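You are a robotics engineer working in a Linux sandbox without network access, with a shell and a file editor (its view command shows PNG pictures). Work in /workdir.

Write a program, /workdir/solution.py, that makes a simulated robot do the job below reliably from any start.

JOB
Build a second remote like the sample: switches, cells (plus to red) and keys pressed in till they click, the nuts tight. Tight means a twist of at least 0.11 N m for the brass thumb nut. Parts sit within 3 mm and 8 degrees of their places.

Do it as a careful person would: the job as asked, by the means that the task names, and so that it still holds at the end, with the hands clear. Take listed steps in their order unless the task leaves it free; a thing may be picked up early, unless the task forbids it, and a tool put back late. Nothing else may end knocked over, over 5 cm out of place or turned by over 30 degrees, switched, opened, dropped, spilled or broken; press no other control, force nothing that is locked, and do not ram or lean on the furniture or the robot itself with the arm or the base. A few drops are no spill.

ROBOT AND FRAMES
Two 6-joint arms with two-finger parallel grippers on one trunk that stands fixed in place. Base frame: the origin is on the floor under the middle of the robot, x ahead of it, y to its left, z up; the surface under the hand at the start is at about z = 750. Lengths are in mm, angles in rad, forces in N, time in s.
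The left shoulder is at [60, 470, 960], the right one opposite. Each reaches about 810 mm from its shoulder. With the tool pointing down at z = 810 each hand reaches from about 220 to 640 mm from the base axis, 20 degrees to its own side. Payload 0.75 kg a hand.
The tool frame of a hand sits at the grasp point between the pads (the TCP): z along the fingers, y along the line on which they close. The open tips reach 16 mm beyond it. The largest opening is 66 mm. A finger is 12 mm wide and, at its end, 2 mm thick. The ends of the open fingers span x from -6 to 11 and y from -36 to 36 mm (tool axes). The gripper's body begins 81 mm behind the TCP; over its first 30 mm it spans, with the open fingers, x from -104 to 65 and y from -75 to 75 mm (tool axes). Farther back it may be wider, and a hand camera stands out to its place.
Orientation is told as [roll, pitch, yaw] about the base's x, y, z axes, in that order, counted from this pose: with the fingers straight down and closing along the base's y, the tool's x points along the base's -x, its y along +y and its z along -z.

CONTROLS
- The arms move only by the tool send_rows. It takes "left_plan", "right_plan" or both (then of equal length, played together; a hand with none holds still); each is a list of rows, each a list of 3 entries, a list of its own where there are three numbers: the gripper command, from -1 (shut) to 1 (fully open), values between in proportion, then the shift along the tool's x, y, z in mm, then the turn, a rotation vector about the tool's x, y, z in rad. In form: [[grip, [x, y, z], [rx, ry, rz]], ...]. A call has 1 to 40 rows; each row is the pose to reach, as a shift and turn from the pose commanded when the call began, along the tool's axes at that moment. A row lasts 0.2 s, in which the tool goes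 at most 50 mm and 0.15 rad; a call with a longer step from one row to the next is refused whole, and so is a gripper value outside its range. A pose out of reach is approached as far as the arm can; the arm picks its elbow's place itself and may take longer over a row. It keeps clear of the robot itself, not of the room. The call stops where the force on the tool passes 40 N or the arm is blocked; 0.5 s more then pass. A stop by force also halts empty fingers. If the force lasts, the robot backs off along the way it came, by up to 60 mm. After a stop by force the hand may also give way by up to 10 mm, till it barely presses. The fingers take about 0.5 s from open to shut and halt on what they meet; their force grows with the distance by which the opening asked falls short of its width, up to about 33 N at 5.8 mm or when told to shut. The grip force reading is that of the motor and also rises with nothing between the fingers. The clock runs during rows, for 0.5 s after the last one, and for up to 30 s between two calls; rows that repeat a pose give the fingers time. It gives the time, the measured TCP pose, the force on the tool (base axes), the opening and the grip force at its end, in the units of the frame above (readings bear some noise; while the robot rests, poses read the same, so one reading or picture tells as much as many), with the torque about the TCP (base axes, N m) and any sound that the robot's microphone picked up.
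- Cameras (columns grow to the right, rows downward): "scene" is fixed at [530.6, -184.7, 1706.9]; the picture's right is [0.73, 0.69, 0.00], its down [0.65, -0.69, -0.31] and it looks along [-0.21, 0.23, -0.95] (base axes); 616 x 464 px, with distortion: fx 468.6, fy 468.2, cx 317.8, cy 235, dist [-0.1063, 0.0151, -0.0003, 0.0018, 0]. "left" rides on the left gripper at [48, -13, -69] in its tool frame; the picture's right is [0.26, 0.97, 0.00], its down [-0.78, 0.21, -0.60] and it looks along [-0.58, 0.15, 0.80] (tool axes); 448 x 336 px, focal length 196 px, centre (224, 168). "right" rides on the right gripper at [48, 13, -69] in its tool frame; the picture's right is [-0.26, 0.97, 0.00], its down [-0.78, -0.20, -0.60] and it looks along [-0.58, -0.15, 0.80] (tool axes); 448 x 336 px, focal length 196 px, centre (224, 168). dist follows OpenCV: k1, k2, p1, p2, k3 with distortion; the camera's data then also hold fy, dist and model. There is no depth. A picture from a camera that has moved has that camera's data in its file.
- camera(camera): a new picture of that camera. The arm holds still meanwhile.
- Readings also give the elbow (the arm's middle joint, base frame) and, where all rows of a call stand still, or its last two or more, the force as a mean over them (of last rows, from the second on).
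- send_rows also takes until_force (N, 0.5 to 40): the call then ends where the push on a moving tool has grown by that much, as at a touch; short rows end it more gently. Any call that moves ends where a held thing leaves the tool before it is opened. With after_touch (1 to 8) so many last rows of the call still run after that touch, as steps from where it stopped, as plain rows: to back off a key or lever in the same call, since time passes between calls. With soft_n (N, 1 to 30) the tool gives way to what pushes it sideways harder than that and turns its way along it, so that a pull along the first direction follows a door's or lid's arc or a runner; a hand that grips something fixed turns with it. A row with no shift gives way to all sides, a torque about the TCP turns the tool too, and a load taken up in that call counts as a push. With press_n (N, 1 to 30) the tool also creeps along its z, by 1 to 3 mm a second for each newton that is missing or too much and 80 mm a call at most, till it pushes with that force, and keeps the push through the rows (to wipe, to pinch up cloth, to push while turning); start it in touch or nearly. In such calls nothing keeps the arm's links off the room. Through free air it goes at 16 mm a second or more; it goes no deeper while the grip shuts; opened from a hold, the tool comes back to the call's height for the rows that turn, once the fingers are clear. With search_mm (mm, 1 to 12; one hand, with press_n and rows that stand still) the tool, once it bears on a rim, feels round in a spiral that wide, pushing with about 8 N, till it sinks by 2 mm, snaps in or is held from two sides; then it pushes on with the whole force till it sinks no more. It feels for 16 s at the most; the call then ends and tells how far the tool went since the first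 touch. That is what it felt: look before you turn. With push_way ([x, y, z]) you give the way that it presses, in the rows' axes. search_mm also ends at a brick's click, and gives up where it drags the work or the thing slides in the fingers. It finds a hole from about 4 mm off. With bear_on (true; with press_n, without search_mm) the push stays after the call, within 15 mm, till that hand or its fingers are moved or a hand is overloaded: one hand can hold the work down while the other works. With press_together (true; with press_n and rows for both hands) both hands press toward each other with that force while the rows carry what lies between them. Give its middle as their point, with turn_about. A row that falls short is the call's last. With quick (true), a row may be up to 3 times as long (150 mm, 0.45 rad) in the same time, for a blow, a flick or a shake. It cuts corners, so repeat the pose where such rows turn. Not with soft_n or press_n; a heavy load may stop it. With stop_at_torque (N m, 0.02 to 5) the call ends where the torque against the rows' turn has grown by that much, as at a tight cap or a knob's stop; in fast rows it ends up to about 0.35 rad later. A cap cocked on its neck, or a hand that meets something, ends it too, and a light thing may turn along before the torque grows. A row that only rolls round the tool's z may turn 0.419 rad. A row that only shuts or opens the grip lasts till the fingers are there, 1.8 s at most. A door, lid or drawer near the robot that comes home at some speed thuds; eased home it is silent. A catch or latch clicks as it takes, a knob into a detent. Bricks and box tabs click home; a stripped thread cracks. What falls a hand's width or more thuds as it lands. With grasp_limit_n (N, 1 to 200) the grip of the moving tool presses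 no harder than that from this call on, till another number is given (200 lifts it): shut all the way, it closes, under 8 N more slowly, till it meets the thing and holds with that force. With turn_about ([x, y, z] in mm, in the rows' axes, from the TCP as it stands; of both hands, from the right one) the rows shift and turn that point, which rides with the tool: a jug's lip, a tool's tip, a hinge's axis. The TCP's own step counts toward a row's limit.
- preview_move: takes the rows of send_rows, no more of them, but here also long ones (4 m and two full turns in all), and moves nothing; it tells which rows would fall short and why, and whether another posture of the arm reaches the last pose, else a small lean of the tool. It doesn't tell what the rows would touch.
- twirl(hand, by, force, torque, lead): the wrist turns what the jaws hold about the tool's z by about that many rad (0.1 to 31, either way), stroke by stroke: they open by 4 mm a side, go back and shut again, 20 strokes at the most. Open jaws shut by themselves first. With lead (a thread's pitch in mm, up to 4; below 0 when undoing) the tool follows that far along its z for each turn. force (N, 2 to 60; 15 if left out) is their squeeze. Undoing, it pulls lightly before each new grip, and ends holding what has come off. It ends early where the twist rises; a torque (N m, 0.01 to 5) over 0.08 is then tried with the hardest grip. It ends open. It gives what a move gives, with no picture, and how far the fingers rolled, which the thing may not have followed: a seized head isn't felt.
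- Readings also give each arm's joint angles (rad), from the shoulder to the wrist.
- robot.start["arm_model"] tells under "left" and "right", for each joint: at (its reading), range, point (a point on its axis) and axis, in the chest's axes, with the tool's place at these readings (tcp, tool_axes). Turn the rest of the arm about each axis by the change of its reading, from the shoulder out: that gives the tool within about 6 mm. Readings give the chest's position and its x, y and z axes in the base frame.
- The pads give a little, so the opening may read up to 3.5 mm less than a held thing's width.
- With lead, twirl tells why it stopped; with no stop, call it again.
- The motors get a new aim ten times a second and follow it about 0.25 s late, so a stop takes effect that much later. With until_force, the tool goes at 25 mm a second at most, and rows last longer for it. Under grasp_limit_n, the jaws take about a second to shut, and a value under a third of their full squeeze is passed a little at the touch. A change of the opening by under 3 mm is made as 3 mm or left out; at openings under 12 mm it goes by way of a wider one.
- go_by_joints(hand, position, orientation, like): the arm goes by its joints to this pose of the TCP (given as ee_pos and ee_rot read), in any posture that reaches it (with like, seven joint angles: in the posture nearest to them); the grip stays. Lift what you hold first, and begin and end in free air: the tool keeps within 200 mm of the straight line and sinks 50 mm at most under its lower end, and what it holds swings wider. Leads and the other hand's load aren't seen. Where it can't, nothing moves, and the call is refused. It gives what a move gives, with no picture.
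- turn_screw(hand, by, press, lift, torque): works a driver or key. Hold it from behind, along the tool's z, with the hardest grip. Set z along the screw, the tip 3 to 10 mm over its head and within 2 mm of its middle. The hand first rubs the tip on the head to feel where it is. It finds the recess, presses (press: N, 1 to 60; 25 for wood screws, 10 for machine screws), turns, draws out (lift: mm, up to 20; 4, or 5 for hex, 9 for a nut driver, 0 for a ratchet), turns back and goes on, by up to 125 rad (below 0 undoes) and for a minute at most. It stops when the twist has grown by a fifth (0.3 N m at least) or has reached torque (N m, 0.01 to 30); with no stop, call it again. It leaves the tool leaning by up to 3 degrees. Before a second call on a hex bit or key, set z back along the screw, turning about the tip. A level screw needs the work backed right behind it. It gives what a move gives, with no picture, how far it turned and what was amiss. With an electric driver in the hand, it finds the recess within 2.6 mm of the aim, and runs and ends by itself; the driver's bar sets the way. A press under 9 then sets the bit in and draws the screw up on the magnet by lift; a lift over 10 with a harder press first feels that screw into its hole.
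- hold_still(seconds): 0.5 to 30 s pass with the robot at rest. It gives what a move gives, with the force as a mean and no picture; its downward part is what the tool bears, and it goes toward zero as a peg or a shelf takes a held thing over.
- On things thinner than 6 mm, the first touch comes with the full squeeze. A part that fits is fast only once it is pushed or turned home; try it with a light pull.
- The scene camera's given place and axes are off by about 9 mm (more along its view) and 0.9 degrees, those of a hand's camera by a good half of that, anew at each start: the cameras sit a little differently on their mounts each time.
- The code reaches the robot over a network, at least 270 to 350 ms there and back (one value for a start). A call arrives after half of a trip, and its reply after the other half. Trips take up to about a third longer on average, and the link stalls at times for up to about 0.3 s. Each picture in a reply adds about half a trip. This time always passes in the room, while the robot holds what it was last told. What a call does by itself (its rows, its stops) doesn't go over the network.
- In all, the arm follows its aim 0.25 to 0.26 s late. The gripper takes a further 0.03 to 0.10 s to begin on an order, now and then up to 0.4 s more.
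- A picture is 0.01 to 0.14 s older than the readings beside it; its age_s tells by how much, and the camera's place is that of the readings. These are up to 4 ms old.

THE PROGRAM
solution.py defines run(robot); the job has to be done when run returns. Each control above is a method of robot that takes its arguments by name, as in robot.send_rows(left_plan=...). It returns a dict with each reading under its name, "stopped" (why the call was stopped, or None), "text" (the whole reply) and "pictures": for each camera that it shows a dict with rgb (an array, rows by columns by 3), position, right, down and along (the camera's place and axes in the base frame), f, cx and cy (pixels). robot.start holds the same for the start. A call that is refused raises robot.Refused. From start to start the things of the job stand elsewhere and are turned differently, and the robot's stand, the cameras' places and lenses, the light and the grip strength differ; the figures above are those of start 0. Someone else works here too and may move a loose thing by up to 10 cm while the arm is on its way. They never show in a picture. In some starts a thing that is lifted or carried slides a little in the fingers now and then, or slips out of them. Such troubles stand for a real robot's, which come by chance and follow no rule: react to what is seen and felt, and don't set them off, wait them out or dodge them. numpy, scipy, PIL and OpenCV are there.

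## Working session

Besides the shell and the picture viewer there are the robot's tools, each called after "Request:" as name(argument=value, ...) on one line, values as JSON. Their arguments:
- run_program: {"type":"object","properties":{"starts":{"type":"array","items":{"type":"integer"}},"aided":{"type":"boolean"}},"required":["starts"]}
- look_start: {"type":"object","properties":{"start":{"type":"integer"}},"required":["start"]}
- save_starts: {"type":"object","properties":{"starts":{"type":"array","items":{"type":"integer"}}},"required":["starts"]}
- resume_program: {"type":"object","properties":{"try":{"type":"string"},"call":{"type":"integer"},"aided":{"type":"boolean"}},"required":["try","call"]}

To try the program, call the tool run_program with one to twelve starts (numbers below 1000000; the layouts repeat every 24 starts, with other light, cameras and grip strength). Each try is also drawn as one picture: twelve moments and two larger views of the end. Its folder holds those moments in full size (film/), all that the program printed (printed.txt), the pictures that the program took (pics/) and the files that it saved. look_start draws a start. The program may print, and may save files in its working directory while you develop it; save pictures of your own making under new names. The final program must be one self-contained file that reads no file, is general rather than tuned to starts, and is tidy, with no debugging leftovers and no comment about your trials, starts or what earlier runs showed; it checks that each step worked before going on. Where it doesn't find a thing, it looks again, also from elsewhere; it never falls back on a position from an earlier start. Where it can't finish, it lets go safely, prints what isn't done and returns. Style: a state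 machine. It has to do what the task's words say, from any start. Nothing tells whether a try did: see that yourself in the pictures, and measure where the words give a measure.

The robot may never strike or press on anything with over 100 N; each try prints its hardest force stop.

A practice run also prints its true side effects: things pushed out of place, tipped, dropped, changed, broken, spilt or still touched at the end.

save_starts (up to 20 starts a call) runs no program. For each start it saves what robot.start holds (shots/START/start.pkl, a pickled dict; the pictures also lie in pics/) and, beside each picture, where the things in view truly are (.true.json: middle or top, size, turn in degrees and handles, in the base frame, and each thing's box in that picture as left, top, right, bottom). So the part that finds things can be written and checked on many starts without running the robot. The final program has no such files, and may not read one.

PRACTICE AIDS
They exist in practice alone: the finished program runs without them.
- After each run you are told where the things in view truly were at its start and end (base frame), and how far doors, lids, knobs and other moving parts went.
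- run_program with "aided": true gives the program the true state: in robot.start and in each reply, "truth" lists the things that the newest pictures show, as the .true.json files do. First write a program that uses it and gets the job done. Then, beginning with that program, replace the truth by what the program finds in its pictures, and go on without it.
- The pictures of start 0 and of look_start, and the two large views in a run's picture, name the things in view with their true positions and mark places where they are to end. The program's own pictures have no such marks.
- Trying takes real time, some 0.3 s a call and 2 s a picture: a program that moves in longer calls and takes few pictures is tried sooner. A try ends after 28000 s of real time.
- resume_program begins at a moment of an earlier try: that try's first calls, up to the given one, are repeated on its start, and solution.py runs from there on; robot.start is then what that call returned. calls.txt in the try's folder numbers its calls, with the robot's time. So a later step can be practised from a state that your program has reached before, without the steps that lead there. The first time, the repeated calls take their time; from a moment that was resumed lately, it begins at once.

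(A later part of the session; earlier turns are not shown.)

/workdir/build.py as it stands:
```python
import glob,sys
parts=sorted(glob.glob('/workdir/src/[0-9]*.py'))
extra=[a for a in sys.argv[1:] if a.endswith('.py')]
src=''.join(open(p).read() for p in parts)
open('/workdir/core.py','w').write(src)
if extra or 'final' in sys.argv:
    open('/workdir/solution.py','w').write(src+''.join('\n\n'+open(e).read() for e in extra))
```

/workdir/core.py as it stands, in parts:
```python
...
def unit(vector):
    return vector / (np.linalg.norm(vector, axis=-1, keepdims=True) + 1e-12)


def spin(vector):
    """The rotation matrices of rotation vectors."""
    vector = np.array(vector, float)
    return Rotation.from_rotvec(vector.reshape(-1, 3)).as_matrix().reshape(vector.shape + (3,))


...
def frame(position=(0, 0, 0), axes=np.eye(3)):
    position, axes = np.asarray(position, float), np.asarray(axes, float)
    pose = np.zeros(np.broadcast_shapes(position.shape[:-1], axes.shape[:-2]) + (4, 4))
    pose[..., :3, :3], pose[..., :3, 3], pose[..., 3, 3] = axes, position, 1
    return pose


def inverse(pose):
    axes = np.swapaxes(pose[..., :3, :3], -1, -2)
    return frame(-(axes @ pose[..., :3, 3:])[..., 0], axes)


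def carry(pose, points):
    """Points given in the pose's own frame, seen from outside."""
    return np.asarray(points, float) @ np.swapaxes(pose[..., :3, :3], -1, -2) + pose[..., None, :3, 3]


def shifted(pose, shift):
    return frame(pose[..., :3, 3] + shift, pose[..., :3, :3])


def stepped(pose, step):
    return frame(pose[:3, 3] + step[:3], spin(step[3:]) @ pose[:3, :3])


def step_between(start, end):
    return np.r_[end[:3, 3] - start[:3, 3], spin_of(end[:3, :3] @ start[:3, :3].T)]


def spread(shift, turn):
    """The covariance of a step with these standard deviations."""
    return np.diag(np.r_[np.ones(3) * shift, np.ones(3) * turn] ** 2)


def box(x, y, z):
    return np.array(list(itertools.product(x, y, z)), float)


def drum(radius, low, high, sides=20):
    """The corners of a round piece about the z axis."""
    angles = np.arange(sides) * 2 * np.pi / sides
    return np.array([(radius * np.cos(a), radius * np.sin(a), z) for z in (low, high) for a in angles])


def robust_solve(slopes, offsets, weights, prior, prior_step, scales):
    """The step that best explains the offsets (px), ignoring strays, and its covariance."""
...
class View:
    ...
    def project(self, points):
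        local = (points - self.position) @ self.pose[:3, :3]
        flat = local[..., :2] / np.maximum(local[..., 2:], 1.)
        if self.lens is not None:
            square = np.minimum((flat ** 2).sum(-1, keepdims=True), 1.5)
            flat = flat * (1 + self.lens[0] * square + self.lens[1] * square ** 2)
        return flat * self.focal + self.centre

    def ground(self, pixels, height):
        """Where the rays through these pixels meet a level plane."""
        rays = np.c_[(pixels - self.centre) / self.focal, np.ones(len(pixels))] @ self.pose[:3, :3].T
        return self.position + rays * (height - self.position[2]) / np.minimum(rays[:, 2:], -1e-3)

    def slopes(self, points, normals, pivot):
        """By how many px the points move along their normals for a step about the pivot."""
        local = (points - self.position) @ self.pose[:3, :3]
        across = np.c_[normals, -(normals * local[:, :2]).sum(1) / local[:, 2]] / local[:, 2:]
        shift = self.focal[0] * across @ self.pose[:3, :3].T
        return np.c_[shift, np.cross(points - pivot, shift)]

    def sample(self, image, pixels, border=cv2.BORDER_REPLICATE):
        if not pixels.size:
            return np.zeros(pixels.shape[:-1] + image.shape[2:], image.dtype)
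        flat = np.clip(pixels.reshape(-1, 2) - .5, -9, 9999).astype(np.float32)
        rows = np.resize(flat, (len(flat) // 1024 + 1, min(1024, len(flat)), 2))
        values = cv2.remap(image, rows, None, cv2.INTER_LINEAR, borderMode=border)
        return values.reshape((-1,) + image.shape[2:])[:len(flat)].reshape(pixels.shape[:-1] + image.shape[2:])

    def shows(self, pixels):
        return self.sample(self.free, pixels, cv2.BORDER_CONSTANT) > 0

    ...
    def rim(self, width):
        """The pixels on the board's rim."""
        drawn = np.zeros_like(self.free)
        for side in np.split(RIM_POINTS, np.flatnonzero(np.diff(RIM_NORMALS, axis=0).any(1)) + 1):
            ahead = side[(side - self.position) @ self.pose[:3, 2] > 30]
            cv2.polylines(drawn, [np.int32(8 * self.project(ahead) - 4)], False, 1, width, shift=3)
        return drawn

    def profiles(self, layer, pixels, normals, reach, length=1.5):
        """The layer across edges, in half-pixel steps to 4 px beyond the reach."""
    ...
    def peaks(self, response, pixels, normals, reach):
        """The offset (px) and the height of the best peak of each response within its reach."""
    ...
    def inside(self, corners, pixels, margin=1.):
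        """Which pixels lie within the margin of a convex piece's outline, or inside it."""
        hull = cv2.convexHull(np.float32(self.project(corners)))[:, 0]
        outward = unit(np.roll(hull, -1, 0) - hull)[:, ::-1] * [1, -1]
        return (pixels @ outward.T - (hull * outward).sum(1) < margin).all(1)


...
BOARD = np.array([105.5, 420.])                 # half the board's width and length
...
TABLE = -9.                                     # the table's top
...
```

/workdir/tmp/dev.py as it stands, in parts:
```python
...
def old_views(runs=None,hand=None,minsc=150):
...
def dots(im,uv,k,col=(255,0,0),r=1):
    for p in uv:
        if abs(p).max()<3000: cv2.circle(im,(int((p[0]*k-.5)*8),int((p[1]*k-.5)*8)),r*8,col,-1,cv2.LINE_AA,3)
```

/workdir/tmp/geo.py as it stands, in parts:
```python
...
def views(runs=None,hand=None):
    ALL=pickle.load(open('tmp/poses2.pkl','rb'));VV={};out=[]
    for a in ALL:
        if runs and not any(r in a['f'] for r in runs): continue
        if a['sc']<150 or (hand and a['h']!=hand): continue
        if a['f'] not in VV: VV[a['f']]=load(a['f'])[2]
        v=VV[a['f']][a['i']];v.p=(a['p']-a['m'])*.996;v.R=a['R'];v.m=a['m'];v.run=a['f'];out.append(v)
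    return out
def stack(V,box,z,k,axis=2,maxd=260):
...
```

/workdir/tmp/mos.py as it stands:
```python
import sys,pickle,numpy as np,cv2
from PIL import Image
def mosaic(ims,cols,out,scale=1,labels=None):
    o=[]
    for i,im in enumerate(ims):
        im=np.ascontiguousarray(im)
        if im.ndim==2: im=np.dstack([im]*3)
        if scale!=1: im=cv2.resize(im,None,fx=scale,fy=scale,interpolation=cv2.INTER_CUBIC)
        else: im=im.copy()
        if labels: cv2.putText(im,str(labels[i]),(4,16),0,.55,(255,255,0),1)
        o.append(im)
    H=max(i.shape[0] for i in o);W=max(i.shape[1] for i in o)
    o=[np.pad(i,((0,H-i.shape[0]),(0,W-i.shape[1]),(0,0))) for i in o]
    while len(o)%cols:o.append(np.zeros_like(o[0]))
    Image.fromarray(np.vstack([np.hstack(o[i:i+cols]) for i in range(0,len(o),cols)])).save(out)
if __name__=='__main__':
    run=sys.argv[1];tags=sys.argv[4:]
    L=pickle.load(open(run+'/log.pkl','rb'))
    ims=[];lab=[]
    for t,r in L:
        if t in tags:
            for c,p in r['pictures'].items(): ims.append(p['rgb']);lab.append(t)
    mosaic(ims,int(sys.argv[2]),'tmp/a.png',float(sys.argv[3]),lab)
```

```bash
cd /workdir && cat > src/50_parts.py <<'E'


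# ---------------------------------------------------------------------------- the parts' shapes

class Shape:
    """A part made of prisms, in its own frame: x runs along it and z is up once it is fitted.

    It keeps points on its edges, each with the edge's direction and the normals of the two faces
    that meet there. Marks are (place, normal, layer); rests are the axes that may point up.
    """

    def __init__(self, name, prisms, rests, marks=(), spacing=4.):
        self.name, self.marks = name, marks
        self.pieces, edges = [], []
        for index, (profile, axis, low, high) in enumerate(prisms):
            normal, sides = np.eye(3)[axis], np.delete(np.eye(3), axis, 0)
            ring = np.array(profile, float) @ sides
            runs = np.roll(ring, -1, 0) - ring
            faces = unit(np.cross(runs, np.cross(*sides)))
            self.pieces.append(np.vstack([ring + low * normal, ring + high * normal]))
            for corner, run, face, last_face in zip(ring, runs, faces, np.roll(faces, 1, 0)):
                for start, span, normals in [(corner + low * normal, run, (face, -normal)),
                                             (corner + high * normal, run, (face, normal)),
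                                             (corner + low * normal, (high - low) * normal, (face, last_face))]:
                    count = max(1, round(np.linalg.norm(span) / spacing))
                    edges += [np.r_[start + span * (k + .5) / count, unit(np.cross(*normals)), *normals, index]
                              for k in range(count)]
        edges = np.array(edges, np.float32)
        self.points, self.tangents, self.front, self.back = np.split(edges[:, :12], 4, 1)
        self.piece_of = edges[:, 12]
        self.corners = np.vstack(self.pieces)
        self.radius = np.linalg.norm(self.corners, axis=1).max()
        self.rests = np.array([Rotation.align_vectors([Z], [up])[0].as_matrix() for up in rests])


def oblong(x, y):
    return [(-x, -y), (x, -y), (x, y), (-x, y)]


def circle(radius):
    return drum(radius, 0, 0, 16)[:16, :2]


SWITCH = Shape("switch", [(oblong(14, 5), 2, -8, 8)], [Z, Y, X, -Z],
               [(np.array([x, 5. * side, 5]), side * Y, "rivet") for x in (-10.5, 10.5) for side in (-1, 1)]
               + [(np.array([0, 0, 9.2]), Z, "button")])
KEY = Shape("key", [([(-25, -3.5), (25, -3.5), (25, 8.4), (21, 8.5), (0, 5), (-21, 8.5), (-25, 8.4)], 1, -8, 8),
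                    (oblong(21.3, 5.3), 2, -8.5, -3.5)], [Z, Y, -Z], spacing=5.)
NUT = Shape("nut", [(circle(10.1), 2, -2, 7), (circle(6.1), 2, -7, -2)], [Z, Y, -Z], spacing=5.)
CELL = Shape("cell", [(circle(7.1), 0, -24.7, 24.7)], [Z], spacing=8.)
PLATE = Shape("plate", [(oblong(86, 28), 2, -2.5, 2.5)], [Z], spacing=8.)
KEY_LAYERS = {"blue": "blue", "red": "red", "green": "green", "black": "dark"}


def terrain(points):
    """The height of the board or the table under these points."""
    return np.where((np.abs(points[..., :2]) < BOARD - 1).all(-1), 0., TABLE)


def dropped(shape, poses, ground=terrain):
    """The poses, lowered or raised till the shape touches the ground."""
    points = carry(poses, np.vstack([shape.corners, shape.points]))
    return shifted(poses, (ground(points) - points[..., 2]).max(-1)[..., None] * Z)


# ---------------------------------------------------------------------------- matching shapes to pictures

def facing(shape, view, poses):
    """Which edge points are on the outline (+-1, by the side that faces the camera) or on a crease."""
    eye = ((view.position - poses[:, :3, 3])[:, None] @ poses[:, :3, :3])[:, 0].astype(np.float32)
    front = eye @ shape.front.T > (shape.points * shape.front).sum(1)
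    back = eye @ shape.back.T > (shape.points * shape.back).sum(1)
    return front.astype(np.float32) - back, front & back


def marks_seen(shape, view, poses):
    """For each mark: its places at these poses, whether the camera can see it there, its layer."""
    for place, normal, layer in shape.marks:
        points = carry(poses, [place])[:, 0]
        towards = (unit(view.position - points) * (poses[:, :3, :3] @ normal)).sum(1)
        yield points, towards > (.15 if layer == "rivet" else -.25), layer


def likeness(shape, layer, view, poses, blur=.8):
    """How well a picture shows the shape at each pose: about 0 for not at all, about 1 for well."""
    local = (inverse(view.pose) @ poses).astype(np.float32)
    x, y, depth = np.moveaxis(local[:, :3, :3] @ shape.points.T + local[:, :3, 3:], 1, 0)
    run_x, run_y, run_depth = np.moveaxis(local[:, :3, :3] @ shape.tangents.T, 1, 0)
    x, y = x / np.maximum(depth, 1), y / np.maximum(depth, 1)
    run_x, run_y = run_x - x * run_depth, run_y - y * run_depth
    length = np.hypot(run_x, run_y) + 1e-6
    pixels = np.stack([x, y], -1) * np.float32(view.focal) + np.float32(view.centre)
    gradient = view.sample(view.gradient(layer, blur), pixels, cv2.BORDER_CONSTANT)
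    across = (gradient[..., 0] * run_y - gradient[..., 1] * run_x) / length
    along = np.abs(gradient[..., 0] * run_x + gradient[..., 1] * run_y) / length
    outline, crease = facing(shape, view, poses)
    step = across * outline
    if layer == "dark":
        step = np.maximum(step, np.abs(across) * (.3 * np.abs(outline) + .7 * crease))
    step = np.maximum(step - .7 * along, 0)
    weight = np.minimum(length, 1)
    total = (weight * np.abs(outline)).sum(1)
    score = 1.3 * (weight * step / (step + .2)).sum(1) / np.maximum(total, .8 * np.median(total))
    for points, seen, mark in marks_seen(shape, view, poses):
        pixels = view.project(points)
        strength = np.clip(view.sample(view.layer(mark), pixels), 0, 1) * view.shows(pixels)
        score += seen * (strength - .15) * (.2 if mark == "rivet" else .3)
    return score


def edge_marks(shape, layer, view, pose, reach):
    """Rows of slopes, offset and weight for what a picture shows of the shape near a pose."""
    outline, crease = (flags[0] for flags in facing(shape, view, pose[None]))
    points, tangents = carry(pose, shape.points), shape.tangents @ pose[:3, :3].T
    pixels = view.project(points)
    runs = view.project(points + tangents) - pixels
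    use = ((outline != 0) | (crease & (layer == "dark"))) & view.shows(pixels)
    if layer == "dark":
        use &= view.sample(view.rim(5), pixels) == 0
    for index, corners in enumerate(shape.pieces if len(shape.pieces) > 1 else []):
        use &= (shape.piece_of == index) | ~view.inside(carry(pose, corners), pixels, .5)
    normals = (unit(runs)[:, ::-1] * [-1, 1] * np.where(outline == 0, 1, outline)[:, None])[use]
    points, pixels, crease = points[use], pixels[use], crease[use, None]
    at = view.profiles(layer, pixels, normals, reach)
    step = at(-2) - at(2)
    if layer == "dark":
        step = np.maximum(step * ~crease, np.abs(step) * np.where(crease, .7, .3))
    offsets, heights = view.peaks(step, pixels, normals, reach)
    rows = [np.c_[view.slopes(points, normals, pose[:3, 3]), offsets, heights / (heights + .3)][heights > .04]]
    for point, seen, mark in marks_seen(shape, view, pose[None]):
        if seen[0]:
            points, normals = np.repeat(point, 2, 0), np.eye(2)
            pixels = view.project(points)
            offsets, heights = view.peaks(view.profiles(mark, pixels, normals, reach)(0), pixels, normals, reach)
            weights = np.minimum(heights, 1) * (4 if mark == "rivet" else 1)
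            rows.append(np.c_[view.slopes(points, normals, pose[:3, 3]), offsets, weights][heights > .15])
    return np.vstack(rows)


def polish(shape, layer, views, pose, doubt, reaches=(3, 2, 2)):
    """Fits a pose to the edges in the pictures, within its doubt."""
    first = pose
    for reach in reaches:
        rows = np.vstack([edge_marks(shape, layer, view, pose, reach) for view in views])
        step, _ = robust_solve(rows[:, :6], rows[:, 6], .5 * rows[:, 7], doubt, step_between(pose, first),
                               np.geomspace(reach, max(.6, reach / 4), 4))
        pose = stepped(pose, step)
    return pose


def level_doubt(shift, turn):
    return spread([shift, shift, .1], [.002, .002, turn])


def rested(shape, pose):
    """The pose laid flat on the board or the table, if it nearly is so; otherwise None."""
    up = pose[2, :3]
    if shape in (NUT, CELL):
        axis = Z if shape is NUT else X
        rest = np.sign(up @ axis) * axis if abs(up @ axis) > .7 else unit(up - (up @ axis) * axis)
    else:
        rest = np.round(up / np.abs(up).max() * .5001)
    if rest @ up < np.cos(.15):
        return None
    flat = frame(pose[:3, 3], spin(np.cross(pose[:3, :3] @ rest, Z)) @ pose[:3, :3])
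    foot = carry(flat, shape.corners)[:, 2].min()
    return next((shifted(flat, (level - foot) * Z) for level in (0, TABLE, -TABLE) if abs(level - foot) < 1.8), None)


def settle_pose(shape, layer, views, pose):
    """Polishes a pose freely, and again as lying flat where it nearly does."""
    pose = polish(shape, layer, views, pose, spread(2, .12))
    flat = rested(shape, pose)
    if flat is not None:
        flat = polish(shape, layer, views, flat, level_doubt(2, .1), (2, 2))
        free_score, flat_score = mean_likeness(shape, layer, views, np.array([pose, flat]))
        if flat_score > free_score - .06:
            return flat, flat_score + .05
    return pose, mean_likeness(shape, layer, views, pose[None])[0]


def mean_likeness(shape, layer, views, poses, blur=.8):
    return np.mean([likeness(shape, layer, view, poses, blur) for view in views], 0)


def match(shape, layer, views, place, span=9., ground=terrain):
    """The best pose of a shape that lies within a span of a place, and its likeness."""
    chance = np.random.default_rng(0)
    turns = spin(np.arange(0, 2 * np.pi, min(.3, 5 / shape.radius))[:, None] * Z)
    spots = np.r_[place[:2], 0] + box(*[np.arange(-span, span + 1, max(3, span / 4))] * 2, [0])
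    groups = [dropped(shape, frame(spots[:, None], turns @ rest).reshape(-1, 4, 4), ground) for rest in shape.rests]
    if shape is PLATE:
        groups.append(shifted(groups[0], -TABLE * Z))
    elif np.abs(np.abs(place[:2]) - BOARD).min() < shape.radius + span or ground is not terrain:
        count = 4000
        spots = np.r_[place[:2], 0] + chance.uniform(-span, span, (count, 3))
        groups.append(dropped(shape, frame(spots, Rotation.random(count, chance).as_matrix()), ground))
    seeds = []
    for poses in groups:
        scores = mean_likeness(shape, layer, views[:4], poses, 1.6)
        for _ in range(3 if poses is not groups[-1] else 12):
            seeds.append(poses[np.argmax(scores)])
            alike = (poses[:, :3, :3] * seeds[-1][:3, :3]).sum((1, 2)) > 2.6
            scores[alike & (np.linalg.norm(poses[:, :3, 3] - seeds[-1][:3, 3], axis=1) < 5)] = -1
    poses = np.array(seeds)
    for size, blur in ((1.6, 1.6), (1.1, 1.6), (.8, .8), (.5, .8)):
        steps = chance.normal(0, size, (len(poses), 50, 6)) * (np.arange(50) > 0)[:, None]
        tries = frame(poses[:, None, :3, 3] + steps[..., :3],
                      spin(steps[..., 3:] * 1.4 / shape.radius) @ poses[:, None, :3, :3])
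        scores = mean_likeness(shape, layer, views, tries.reshape(-1, 4, 4), blur).reshape(len(poses), -1)
        poses = tries[np.arange(len(poses)), scores.argmax(1)]
    fits = [settle_pose(shape, layer, views, pose) for pose in poses[np.argsort(-scores.max(1))[:4]]]
    best = max(fits, key=lambda fit: fit[1])[0]
    rolls = [best @ frame(axes=spin(X * np.pi / 2 * k)) for k in (1, 2, 3)] if shape in (SWITCH, KEY, NUT) else []
    return max(fits + [settle_pose(shape, layer, views, pose) for pose in rolls], key=lambda fit: fit[1])


def views_of(views, place, radius, most=6):
    """The nearest pictures that show all round a place, from spots that differ."""
    ring = place + drum(radius, 0, 0, 8)[:8]
    chosen = []
    for view in sorted(views, key=lambda view: np.linalg.norm(view.position - place)):
        way = view.position - place
        if (np.linalg.norm(way) < 330 and way[2] > .5 * np.linalg.norm(way) and len(chosen) < most
                and view.shows(view.project(ring)).mean() > .7
                and all(np.linalg.norm(view.position - other.position) > 15 for other in chosen)):
            chosen.append(view)
    return chosen
E
python3 build.py; cat > tmp/t3.py <<'E'
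from dev import *
def overlay(shape,v,pose,size=150,span=None):
    uv=v.project(pose[None,:3,3])[0];d=(pose[:3,3]-v.position)@v.pose[:3,2];k=size/((span or shape.radius*2.8)*195.6/d)
    M=np.array([[k,0,0],[0,k,0]]);M[:,2]=size/2-k*(uv-.5)
    im=cv2.warpAffine((255*np.clip(v.rgb/v.white/1.1,0,1)**.6).astype(np.uint8),M,(size,size),flags=cv2.INTER_CUBIC)
    o,c=facing(shape,v,pose[None]);p=(v.project(carry(pose,shape.points))-uv)*k+size/2+.5
    dots(im,p[o[0]!=0],1,(0,255,0));dots(im,p[c[0]],1,(0,200,255))
    for P,s,l in marks_seen(shape,v,pose[None]):
        if s[0]: dots(im,(v.project(P)-uv)*k+size/2+.5,1,(0,0,255),2)
    return im
if __name__=='__main__':
  ims=[];lab=[];rs=np.random.default_rng(0)
  for run in sys.argv[2:]:
    V=old_views([run],None,170)
    for t in V[0].start['truth']:
        if sys.argv[1] not in t['name'] or (sys.argv[1]=='key' and 'rocker' not in t['name']): continue
        n=t['name'];p=np.array(t['centre'])-V[0].m
        shape,layer=(SWITCH,'dark') if 'switch' in n else (NUT,'yellow') if 'nut' in n else (CELL,'yellow') if 'cell' in n else (PLATE,'pale green') if 'plate' in n else (KEY,n.split()[0])
        vs=views_of(V,p,min(shape.radius,40),5)
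        if len(vs)<2: print(run,n,'no views');continue
        t0=time.time();T,sc=match(shape,layer,vs,p+rs.uniform(-5,5,3))
        print(run,n,p,len(vs),'err',T[:3,3]-p,'tilt',t['tilt'],round(np.degrees(np.arccos(T[2,2]))),'score %.2f'%sc,'%.1fs'%(time.time()-t0))
        ims+=[overlay(shape,v,T) for v in (vs*2)[:3]];lab+=[run+' %.2f'%sc,'','']
  mosaic(ims,12,'tmp/a.png',labels=lab)
E
OMP_NUM_THREADS=1 python3 tmp/t3.py switch 24 26 30 37 38
```

```text
24 key switch [ -88. -126.    5.] 5 err [0.32 1.29 0.  ] tilt 90 90 score 1.31 0.5s
24 key switch [-119.  -82.   -4.] 5 err [-0.64  0.06  0.01] tilt 90 90 score 1.17 0.4s
24 key switch [ 98. 125.   5.] 5 err [0.34 1.59 0.  ] tilt 90 90 score 1.12 0.4s
24 key switch [-24. 170.   5.] 5 err [ 0.38 -0.64 -1.19] tilt 90 85 score 1.46 0.3s
24 key switch [99. 10.  5.] 5 err [-0.86 -0.31  0.  ] tilt 90 90 score 1.17 0.5s
24 key switch [ 76. 193.   5.] 5 err [ 1.6  -0.07 -0.01] tilt 90 90 score 1.68 0.3s
24 key switch [-121.  109.    0.] 5 err [ 0.04  0.62 -0.99] tilt 0 0 score 1.14 0.5s
24 key switch [ 33. 122.   5.] 5 err [-0.64  0.16 -0.01] tilt 90 90 score 1.53 0.3s
26 key switch [131. 217.  -4.] 5 err [ 1.83  0.17 -0.  ] tilt 90 90 score 1.39 0.4s
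26 key switch [103. 115.   5.] 5 err [-1.34 -0.39  1.84] tilt 90 82 score 0.94 0.4s
26 key switch [122. -68.   0.] 5 err [ 0.57  0.7  -1.01] tilt 0 0 score 1.33 0.5s
26 key switch [-84.  58.   5.] 5 err [ 1.14 -0.03 -0.28] tilt 90 86 score 1.65 0.5s
26 key switch [-97. 290.   5.] 5 err [ 0.51 -0.83  0.01] tilt 90 90 score 1.29 0.5s
26 key switch [-87. 207.   5.] 5 err [ 0.18 -1.31 -0.25] tilt 90 87 score 1.47 0.4s
26 key switch [ 42. 135.   5.] 5 err [ 0.38  1.22 -0.01] tilt 90 90 score 1.77 0.3s
26 key switch [-101.  129.    5.] 5 err [ 0.83  0.7  -0.01] tilt 90 90 score 1.12 0.4s
30 key switch [115. 108.  -1.] 5 err [-0.98 -0.28  1.12] tilt 128 131 score 0.75 0.4s
30 key switch [128. -33.  -4.] 5 err [ 1.    0.72 -0.  ] tilt 90 90 score 1.26 0.4s
30 key switch [120. 157.  -4.] 5 err [0.74 0.71 0.  ] tilt 90 90 score 1.21 0.4s
30 key switch [-83. -49.   5.] 5 err [ 0.32 -1.03  0.  ] tilt 90 90 score 1.31 0.4s
30 key switch [-81. 290.   5.] 5 err [0.43 1.57 0.01] tilt 90 90 score 1.51 0.4s
30 key switch [119.  25.  -4.] 5 err [ 0.7   0.32 -0.01] tilt 90 90 score 0.97 0.4s
30 key switch [-79. 234.   5.] 5 err [-0.55  0.24 -0.25] tilt 90 86 score 1.61 0.4s
30 key switch [-86. 196.   5.] 5 err [-0.01  1.52 -0.  ] tilt 90 90 score 1.39 0.4s
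37 key switch [109. 157.   4.] 5 err [-0.3   0.9  -0.64] tilt 102 97 score 1.06 0.4s
37 key switch [-98. -17.   5.] 5 err [-0.12  1.34  0.01] tilt 90 90 score 1.32 0.4s
37 key switch [ 54. 175.   5.] 5 err [ 0.44 -0.73 -0.87] tilt 90 85 score 1.55 0.3s
37 key switch [-98. 238.   5.] 5 err [-0.25 -0.99  0.01] tilt 90 90 score 1.17 0.4s
37 key switch [-83. 276.   5.] 5 err [0.1  1.48 0.03] tilt 90 90 score 1.64 0.4s
37 key switch [117.  63.   1.] 5 err [ 0.31 -0.69 -0.03] tilt 90 90 score 1.02 0.3s
37 key switch [-74. 181.   5.] 5 err [1.27 0.18 0.02] tilt 90 90 score 1.51 0.3s
37 key switch [124. -51.  -4.] 5 err [0.55 0.98 0.03] tilt 90 90 score 1.07 0.4s
38 key switch [108. 134.   4.] 5 err [ 0.26  0.81 -0.3 ] tilt 72 71 score 1.18 0.4s
38 key switch [-103.  250.    5.] 3 err [-1.42  0.27 -0.  ] tilt 90 90 score 1.19 0.3s
38 key switch [-114.   19.    0.] 5 err [-0.43  0.2  -1.04] tilt 52 49 score 1.19 0.4s
38 key switch [-90. 107.   5.] 5 err [-0.76  0.2   0.  ] tilt 90 90 score 1.52 0.4s
38 key switch [118.  48.   1.] 5 err [-0.93 -0.87  0.09] tilt 103 101 score 0.90 0.3s
38 key switch [-30. 142.   5.] 5 err [ 1.58  0.1  -0.01] tilt 90 90 score 1.48 0.3s
38 key switch [  6. 208.   5.] 5 err [ 0.06 -0.39 -0.83] tilt 90 63 score 1.23 0.3s
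38 key switch [-102.  199.    5.] 5 err [-1.37 -0.02 -0.01] tilt 90 90 score 1.16 0.4s
```

View /workdir/tmp/a.png

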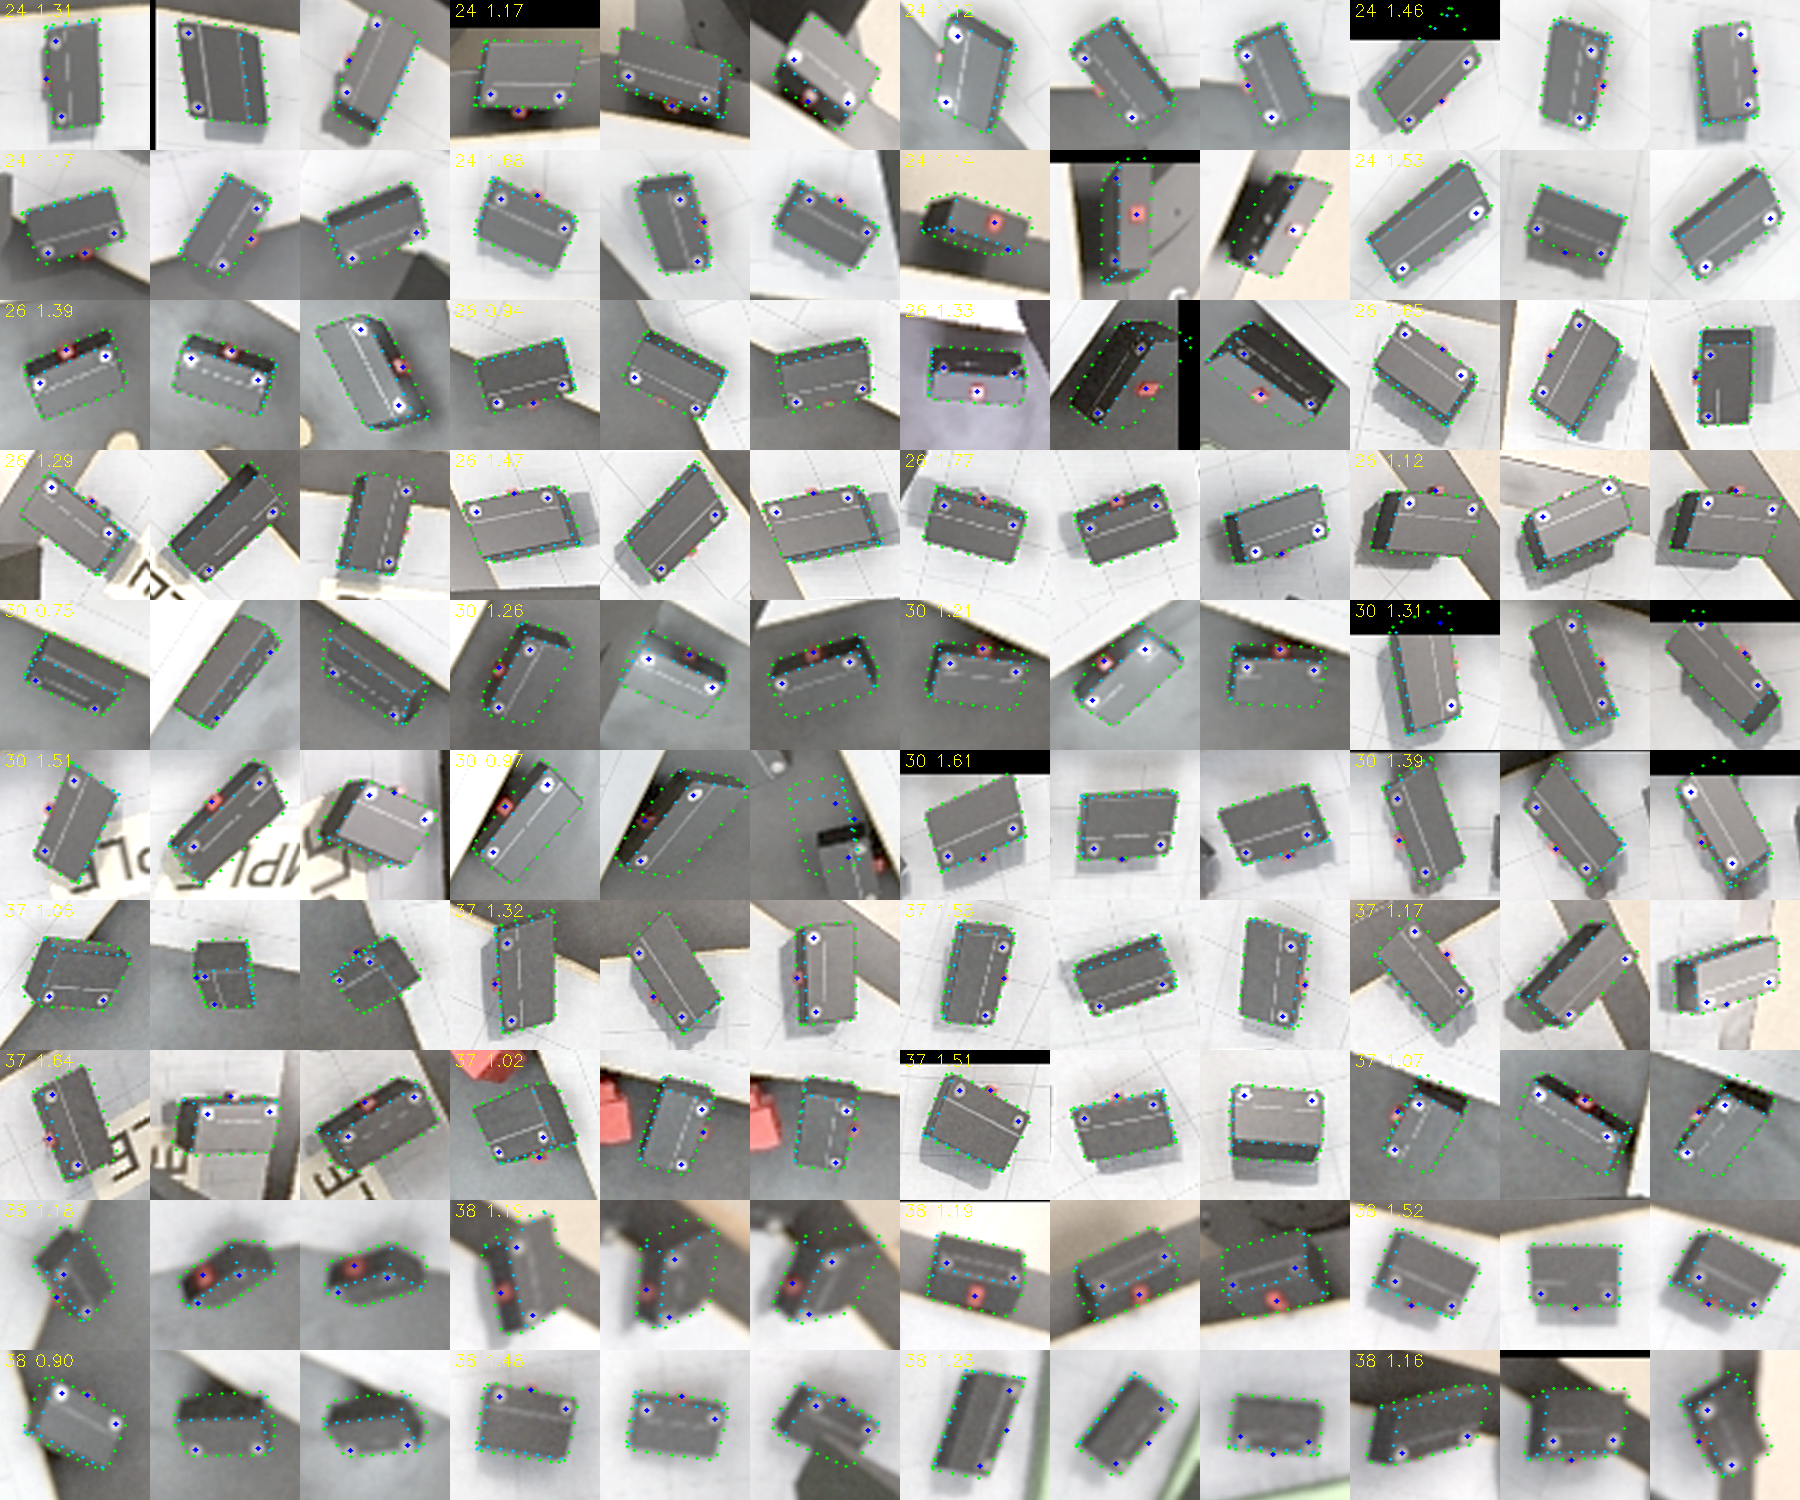

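```bash
cd /workdir && python3 - <<'E'
s=open('src/50_parts.py').read()
def rep(a,b):
    global s
    assert s.count(a)==1,a
    s=s.replace(a,b)
rep(s[s.index('def facing('):s.index('def marks_seen(')],'''def facing(shape, view, poses):
    """Which edge points are on the outline (+-1, by the face in view), and how clearly on a crease."""
    eye = ((view.position - poses[:, :3, 3])[:, None] @ poses[:, :3, :3])[:, 0].astype(np.float32)
    front = eye @ shape.front.T - (shape.points * shape.front).sum(1)
    back = eye @ shape.back.T - (shape.points * shape.back).sum(1)
    crease = np.clip(4 * np.minimum(front, back) / np.linalg.norm(eye, axis=1, keepdims=True) - .5, 0, 1)
    return (front > 0).astype(np.float32) - (back > 0), crease


''')
rep('''    if layer == "dark":
        step = np.maximum(step, np.abs(across) * (.3 * np.abs(outline) + .7 * crease))
    step = np.maximum(step - .7 * along, 0)
    weight = np.minimum(length, 1)
    total = (weight * np.abs(outline)).sum(1)
    score = 1.3 * (weight * step / (step + .2)).sum(1) / np.maximum(total, .8 * np.median(total))
''','''    weight = np.minimum(length, 1) * np.abs(outline)
    total = weight.sum(1)
    if layer == "dark":
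        step = np.maximum(step, np.abs(across) * np.where(outline == 0, 1, .3))
        weight += .6 * np.minimum(length, 1) * crease
    step = np.maximum(step - .7 * along, 0)
    score = 1.3 * (weight * step / (step + .2)).sum(1) / (.7 * total + .3 * shape.girth)
''')
rep('''        self.rests = np.array(''','''        self.girth = 4 * self.radius / spacing     # about how many points lie on the outline
        self.rests = np.array(''')
rep('''    use = ((outline != 0) | (crease & (layer == "dark"))) & view.shows(pixels)
''','''    crease = (crease > .5) & (layer == "dark")
    use = ((outline != 0) | crease) & view.shows(pixels)
''')
rep(s[s.index('def rested('):s.index('def mean_likeness(')],'''def laid_flat(shape, pose):
    """The nearest pose in which the shape lies flat on the board, the table or the plate's sticks."""
    up = pose[2, :3]
    if shape in (NUT, CELL):
        axis = Z if shape is NUT else X
        rest = np.sign(up @ axis) * axis if abs(up @ axis) > .7 else unit(up - (up @ axis) * axis)
    else:
        rest = np.round(up / np.abs(up).max() * .5001)
    for _ in range(3):
        pose = frame(pose[:3, 3], spin(np.cross(pose[:3, :3] @ rest, Z)) @ pose[:3, :3])
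    foot = carry(pose, shape.corners)[:, 2].min()
    level = STICK_TOP if shape is PLATE and foot > STICK_TOP / 2 else terrain(pose[:3, 3])
    return shifted(pose, (level - foot) * Z)


def at_rim(shape, place, margin):
    """Whether the shape could lean on the board's rim from near this place."""
    return abs((np.abs(place[:2]) - BOARD).max()) < shape.radius + margin and shape is not PLATE


def settle_pose(shape, layer, views, pose, anywhere=False):
    """Polishes a pose as lying flat and, where it could lean, freely. Gives the better one and its likeness."""
    fits = []
    if anywhere or at_rim(shape, pose[:3, 3], 0):
        pose = polish(shape, layer, views, pose, spread(2, .12))
        sunk = abs(dropped(shape, pose)[2, 3] - pose[2, 3]) > 2.5 and not anywhere
        fits.append((pose, mean_likeness(shape, layer, views, pose[None])[0] - .06 - .1 * sunk))
    pose = polish(shape, layer, views, laid_flat(shape, pose), level_doubt(2, .1))
    return max(fits + [(pose, mean_likeness(shape, layer, views, pose[None])[0])], key=lambda fit: fit[1])


''')
rep('''        groups.append(shifted(groups[0], -TABLE * Z))
    elif np.abs(np.abs(place[:2]) - BOARD).min() < shape.radius + span or ground is not terrain:
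''','''        groups.append(shifted(groups[0], STICK_TOP * Z))
    if anywhere or at_rim(shape, place, span):
''')
rep('''    chance = np.random.default_rng(0)
''','''    chance, anywhere = np.random.default_rng(0), ground is not terrain
''')
rep('''    fits = [settle_pose(shape, layer, views, pose) for pose in poses[np.argsort(-scores.max(1))[:4]]]
''','''    fits = [settle_pose(shape, layer, views, pose, anywhere) for pose in poses[np.argsort(-scores.max(1))[:4]]]
''')
rep('''    return max(fits + [settle_pose(shape, layer, views, pose) for pose in rolls], key=lambda fit: fit[1])
''','''    fits += [settle_pose(shape, layer, views, pose, anywhere) for pose in rolls]
    return max(fits, key=lambda fit: fit[1])
''')
rep('''KEY_LAYERS =''','''STICK_TOP = 9.                                  # the plate lies on two sticks
KEY_LAYERS =''')
open('src/50_parts.py','w').write(s)
E
sed -i 's/p\[c\[0\]\]/p[c[0]>.3]/' tmp/t3.py; python3 build.py
OMP_NUM_THREADS=1 python3 tmp/t3.py switch 24 26 30 37 38 28| awk '{printf "%s/%s:%s  ", $(NF-4),$(NF-3),$(NF-1)}'; echo
OMP_NUM_THREADS=1 python3 tmp/t3.py key 24 26 30 37 38 28; cp tmp/a.png tmp/c1.png;OMP_NUM_THREADS=1 python3 tmp/t3.py nut 24 26 30 37 38 28; cp tmp/a.png tmp/c2.png; OMP_NUM_THREADS=1 python3 tmp/t3.py cell 24 26 30 37 ;cp tmp/a.png tmp/c3.png; OMP_NUM_THREADS=1 python3 tmp/t3.py plate 24 26 30 37; python3 -c "
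import cv2,numpy as np
cv2.imwrite('tmp/b.png',np.vstack([cv2.imread('tmp/%s.png'%n) for n in('c1','c2','c3','a')]))"
```

```text
90/90:1.21  90/90:1.06  90/90:1.01  90/90:1.32  90/90:1.03  90/90:1.61  0/0:1.06  90/90:1.32  90/90:1.30  90/90:0.82  0/0:1.22  90/90:1.38  90/90:1.20  90/90:1.31  90/90:1.71  90/90:1.02  128/131:0.64  90/90:1.15  90/90:1.05  90/90:1.20  90/90:1.37  90/90:0.85  90/90:1.55  90/90:1.26  102/98:0.99  90/90:1.22  90/90:1.41  90/90:1.04  90/90:1.57  90/92:0.90  90/90:1.32  90/90:0.91  72/71:1.08  90/90:1.17  52/49:1.12  90/90:1.42  103/101:0.78  90/90:1.33  90/90:1.03  90/90:1.12  90/90:1.27  90/90:1.17  90/90:1.42  90/90:1.58  90/90:0.58  90/90:0.66  90/90:0.89  90/90:1.02  
24 blue rocker key [ -95. -180.    9.] 5 err [-0.55  0.2  -0.51] tilt 0 0 score 0.94 0.4s
24 red rocker key [ -95. -331.    9.] 4 err [ 0.09  0.17 -0.5 ] tilt 0 0 score 0.86 0.4s
24 green rocker key [ -83. -412.    9.] 4 err [ 0.05  0.75 -0.5 ] tilt 0 0 score 0.89 0.4s
26 blue rocker key [  -6. -228.    9.] 5 err [ 0.59  0.05 -0.49] tilt 0 180 score 0.90 0.3s
26 red rocker key [112.  38.   7.] 5 err [0.05 0.79 0.9 ] tilt 21 24 score 0.62 0.4s
26 green rocker key [  11. -429.    6.] 5 err [ 0.27 -0.18  0.52] tilt 20 22 score 0.86 0.4s
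30 blue rocker key [ -52. -197.    9.] 4 err [ 0.9  -0.14 -0.51] tilt 0 0 score 0.93 0.2s
30 red rocker key [-47. 178.   9.] 5 err [ 0.33  0.32 -0.51] tilt 0 0 score 0.91 0.3s
30 green rocker key [ 130. -163.   -1.] 5 err [ 0.33 -0.13  0.51] tilt 90 180 score 0.97 0.4s
37 blue rocker key [ -59. -415.    9.] 5 err [-0.12  0.04  2.73] tilt 0 172 score 0.99 0.4s
37 red rocker key [125.  23.  -1.] 5 err [-0.09 -0.69  3.14] tilt 90 174 score 0.85 0.4s
37 green rocker key [ -38. -280.    9.] 4 err [-1.48 -0.32 -0.49] tilt 0 180 score 0.93 0.2s
38 blue rocker key [ -46. -289.    9.] 5 err [ 0.86 -0.23 -0.49] tilt 0 180 score 0.89 0.3s
38 red rocker key [ -81. -132.    9.] 5 err [-0.1   0.98  3.  ] tilt 0 176 score 0.85 0.4s
38 green rocker key [ -36. -376.    9.] 5 err [ 0.44 -1.58 -0.49] tilt 0 180 score 0.99 0.2s
28 blue rocker key no views
28 red rocker key [128.  19.  -1.] 5 err [-0.83 -0.07  2.8 ] tilt 90 99 score 0.94 0.4s
28 green rocker key no views
24 brass thumb nut [ -13. -432.    1.] 5 err [ 0.    0.32 -0.01] tilt 90 90 score 0.77 0.3s
24 brass thumb nut [  98. -417.    7.] 5 err [1.2  0.24 0.01] tilt 0 0 score 0.92 0.3s
26 brass thumb nut [  78. -416.    7.] 5 err [ 0.35 -0.74 -0.  ] tilt 0 0 score 0.92 0.4s
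26 brass thumb nut [  -5. -283.    7.] 5 err [ 0.64  0.45 -0.01] tilt 0 0 score 0.85 0.2s
30 brass thumb nut [-116. -150.    1.] 4 err [0.44 0.08 0.05] tilt 90 90 score 0.76 0.3s
30 brass thumb nut [ -40. -160.    7.] 5 err [-0.92 -0.2   0.  ] tilt 0 0 score 0.73 0.2s
37 brass thumb nut [ 100. -432.   -2.] 5 err [1.1  2.02 6.73] tilt 0 144 score 0.84 0.4s
37 brass thumb nut [ 125. -170.    1.] 5 err [ 3.27 -0.89 -0.03] tilt 90 90 score 0.83 0.3s
38 brass thumb nut [  70. -433.   -2.] 5 err [0.36 0.78 0.01] tilt 0 0 score 0.85 0.3s
38 brass thumb nut [ -98. -359.    7.] 5 err [1.55 0.57 3.24] tilt 0 123 score 0.74 0.4s
28 brass thumb nut [ -99. -113.    7.] 4 err [ 0.82 10.04  2.96] tilt 0 90 score 0.39 0.3s
28 brass thumb nut no views
24 orange cell [  65. -365.    7.] 5 err [0.48 0.97 0.09] tilt 11 2 score 1.09 0.1s
24 orange cell [  17. -365.    7.] 5 err [0.27 0.83 0.09] tilt 11 0 score 1.07 0.1s
26 orange cell [  65. -365.    7.] 5 err [ 0.69  0.81 -0.03] tilt 11 12 score 0.99 0.1s
26 orange cell [  17. -365.    7.] 5 err [0.52 0.97 0.04] tilt 11 7 score 1.05 0.1s
30 orange cell [  65. -365.    7.] 5 err [0.63 1.62 0.02] tilt 11 9 score 0.98 0.1s
30 orange cell [  17. -365.    7.] 5 err [ 0.2 -0.5  0.1] tilt 11 3 score 0.85 0.1s
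37 orange cell [  65. -365.    7.] 5 err [ 0.45  0.22 -0.03] tilt 11 12 score 1.02 0.1s
37 orange cell [  17. -365.    7.] 5 err [0.32 1.42 0.08] tilt 11 4 score 0.94 0.1s
24 clear key plate [  60. -220.   11.] 5 err [0.55 0.23 0.44] tilt 0 0 score 0.77 0.3s
26 clear key plate [  60. -220.   11.] 5 err [0.46 0.31 0.45] tilt 0 0 score 0.80 0.3s
30 clear key plate [  60. -220.   11.] 5 err [ 0.56 -0.13  0.48] tilt 0 0 score 0.60 0.3s
37 clear key plate [  60. -220.   11.] 5 err [0.43 0.47 0.48] tilt 0 0 score 0.75 0.4s
```

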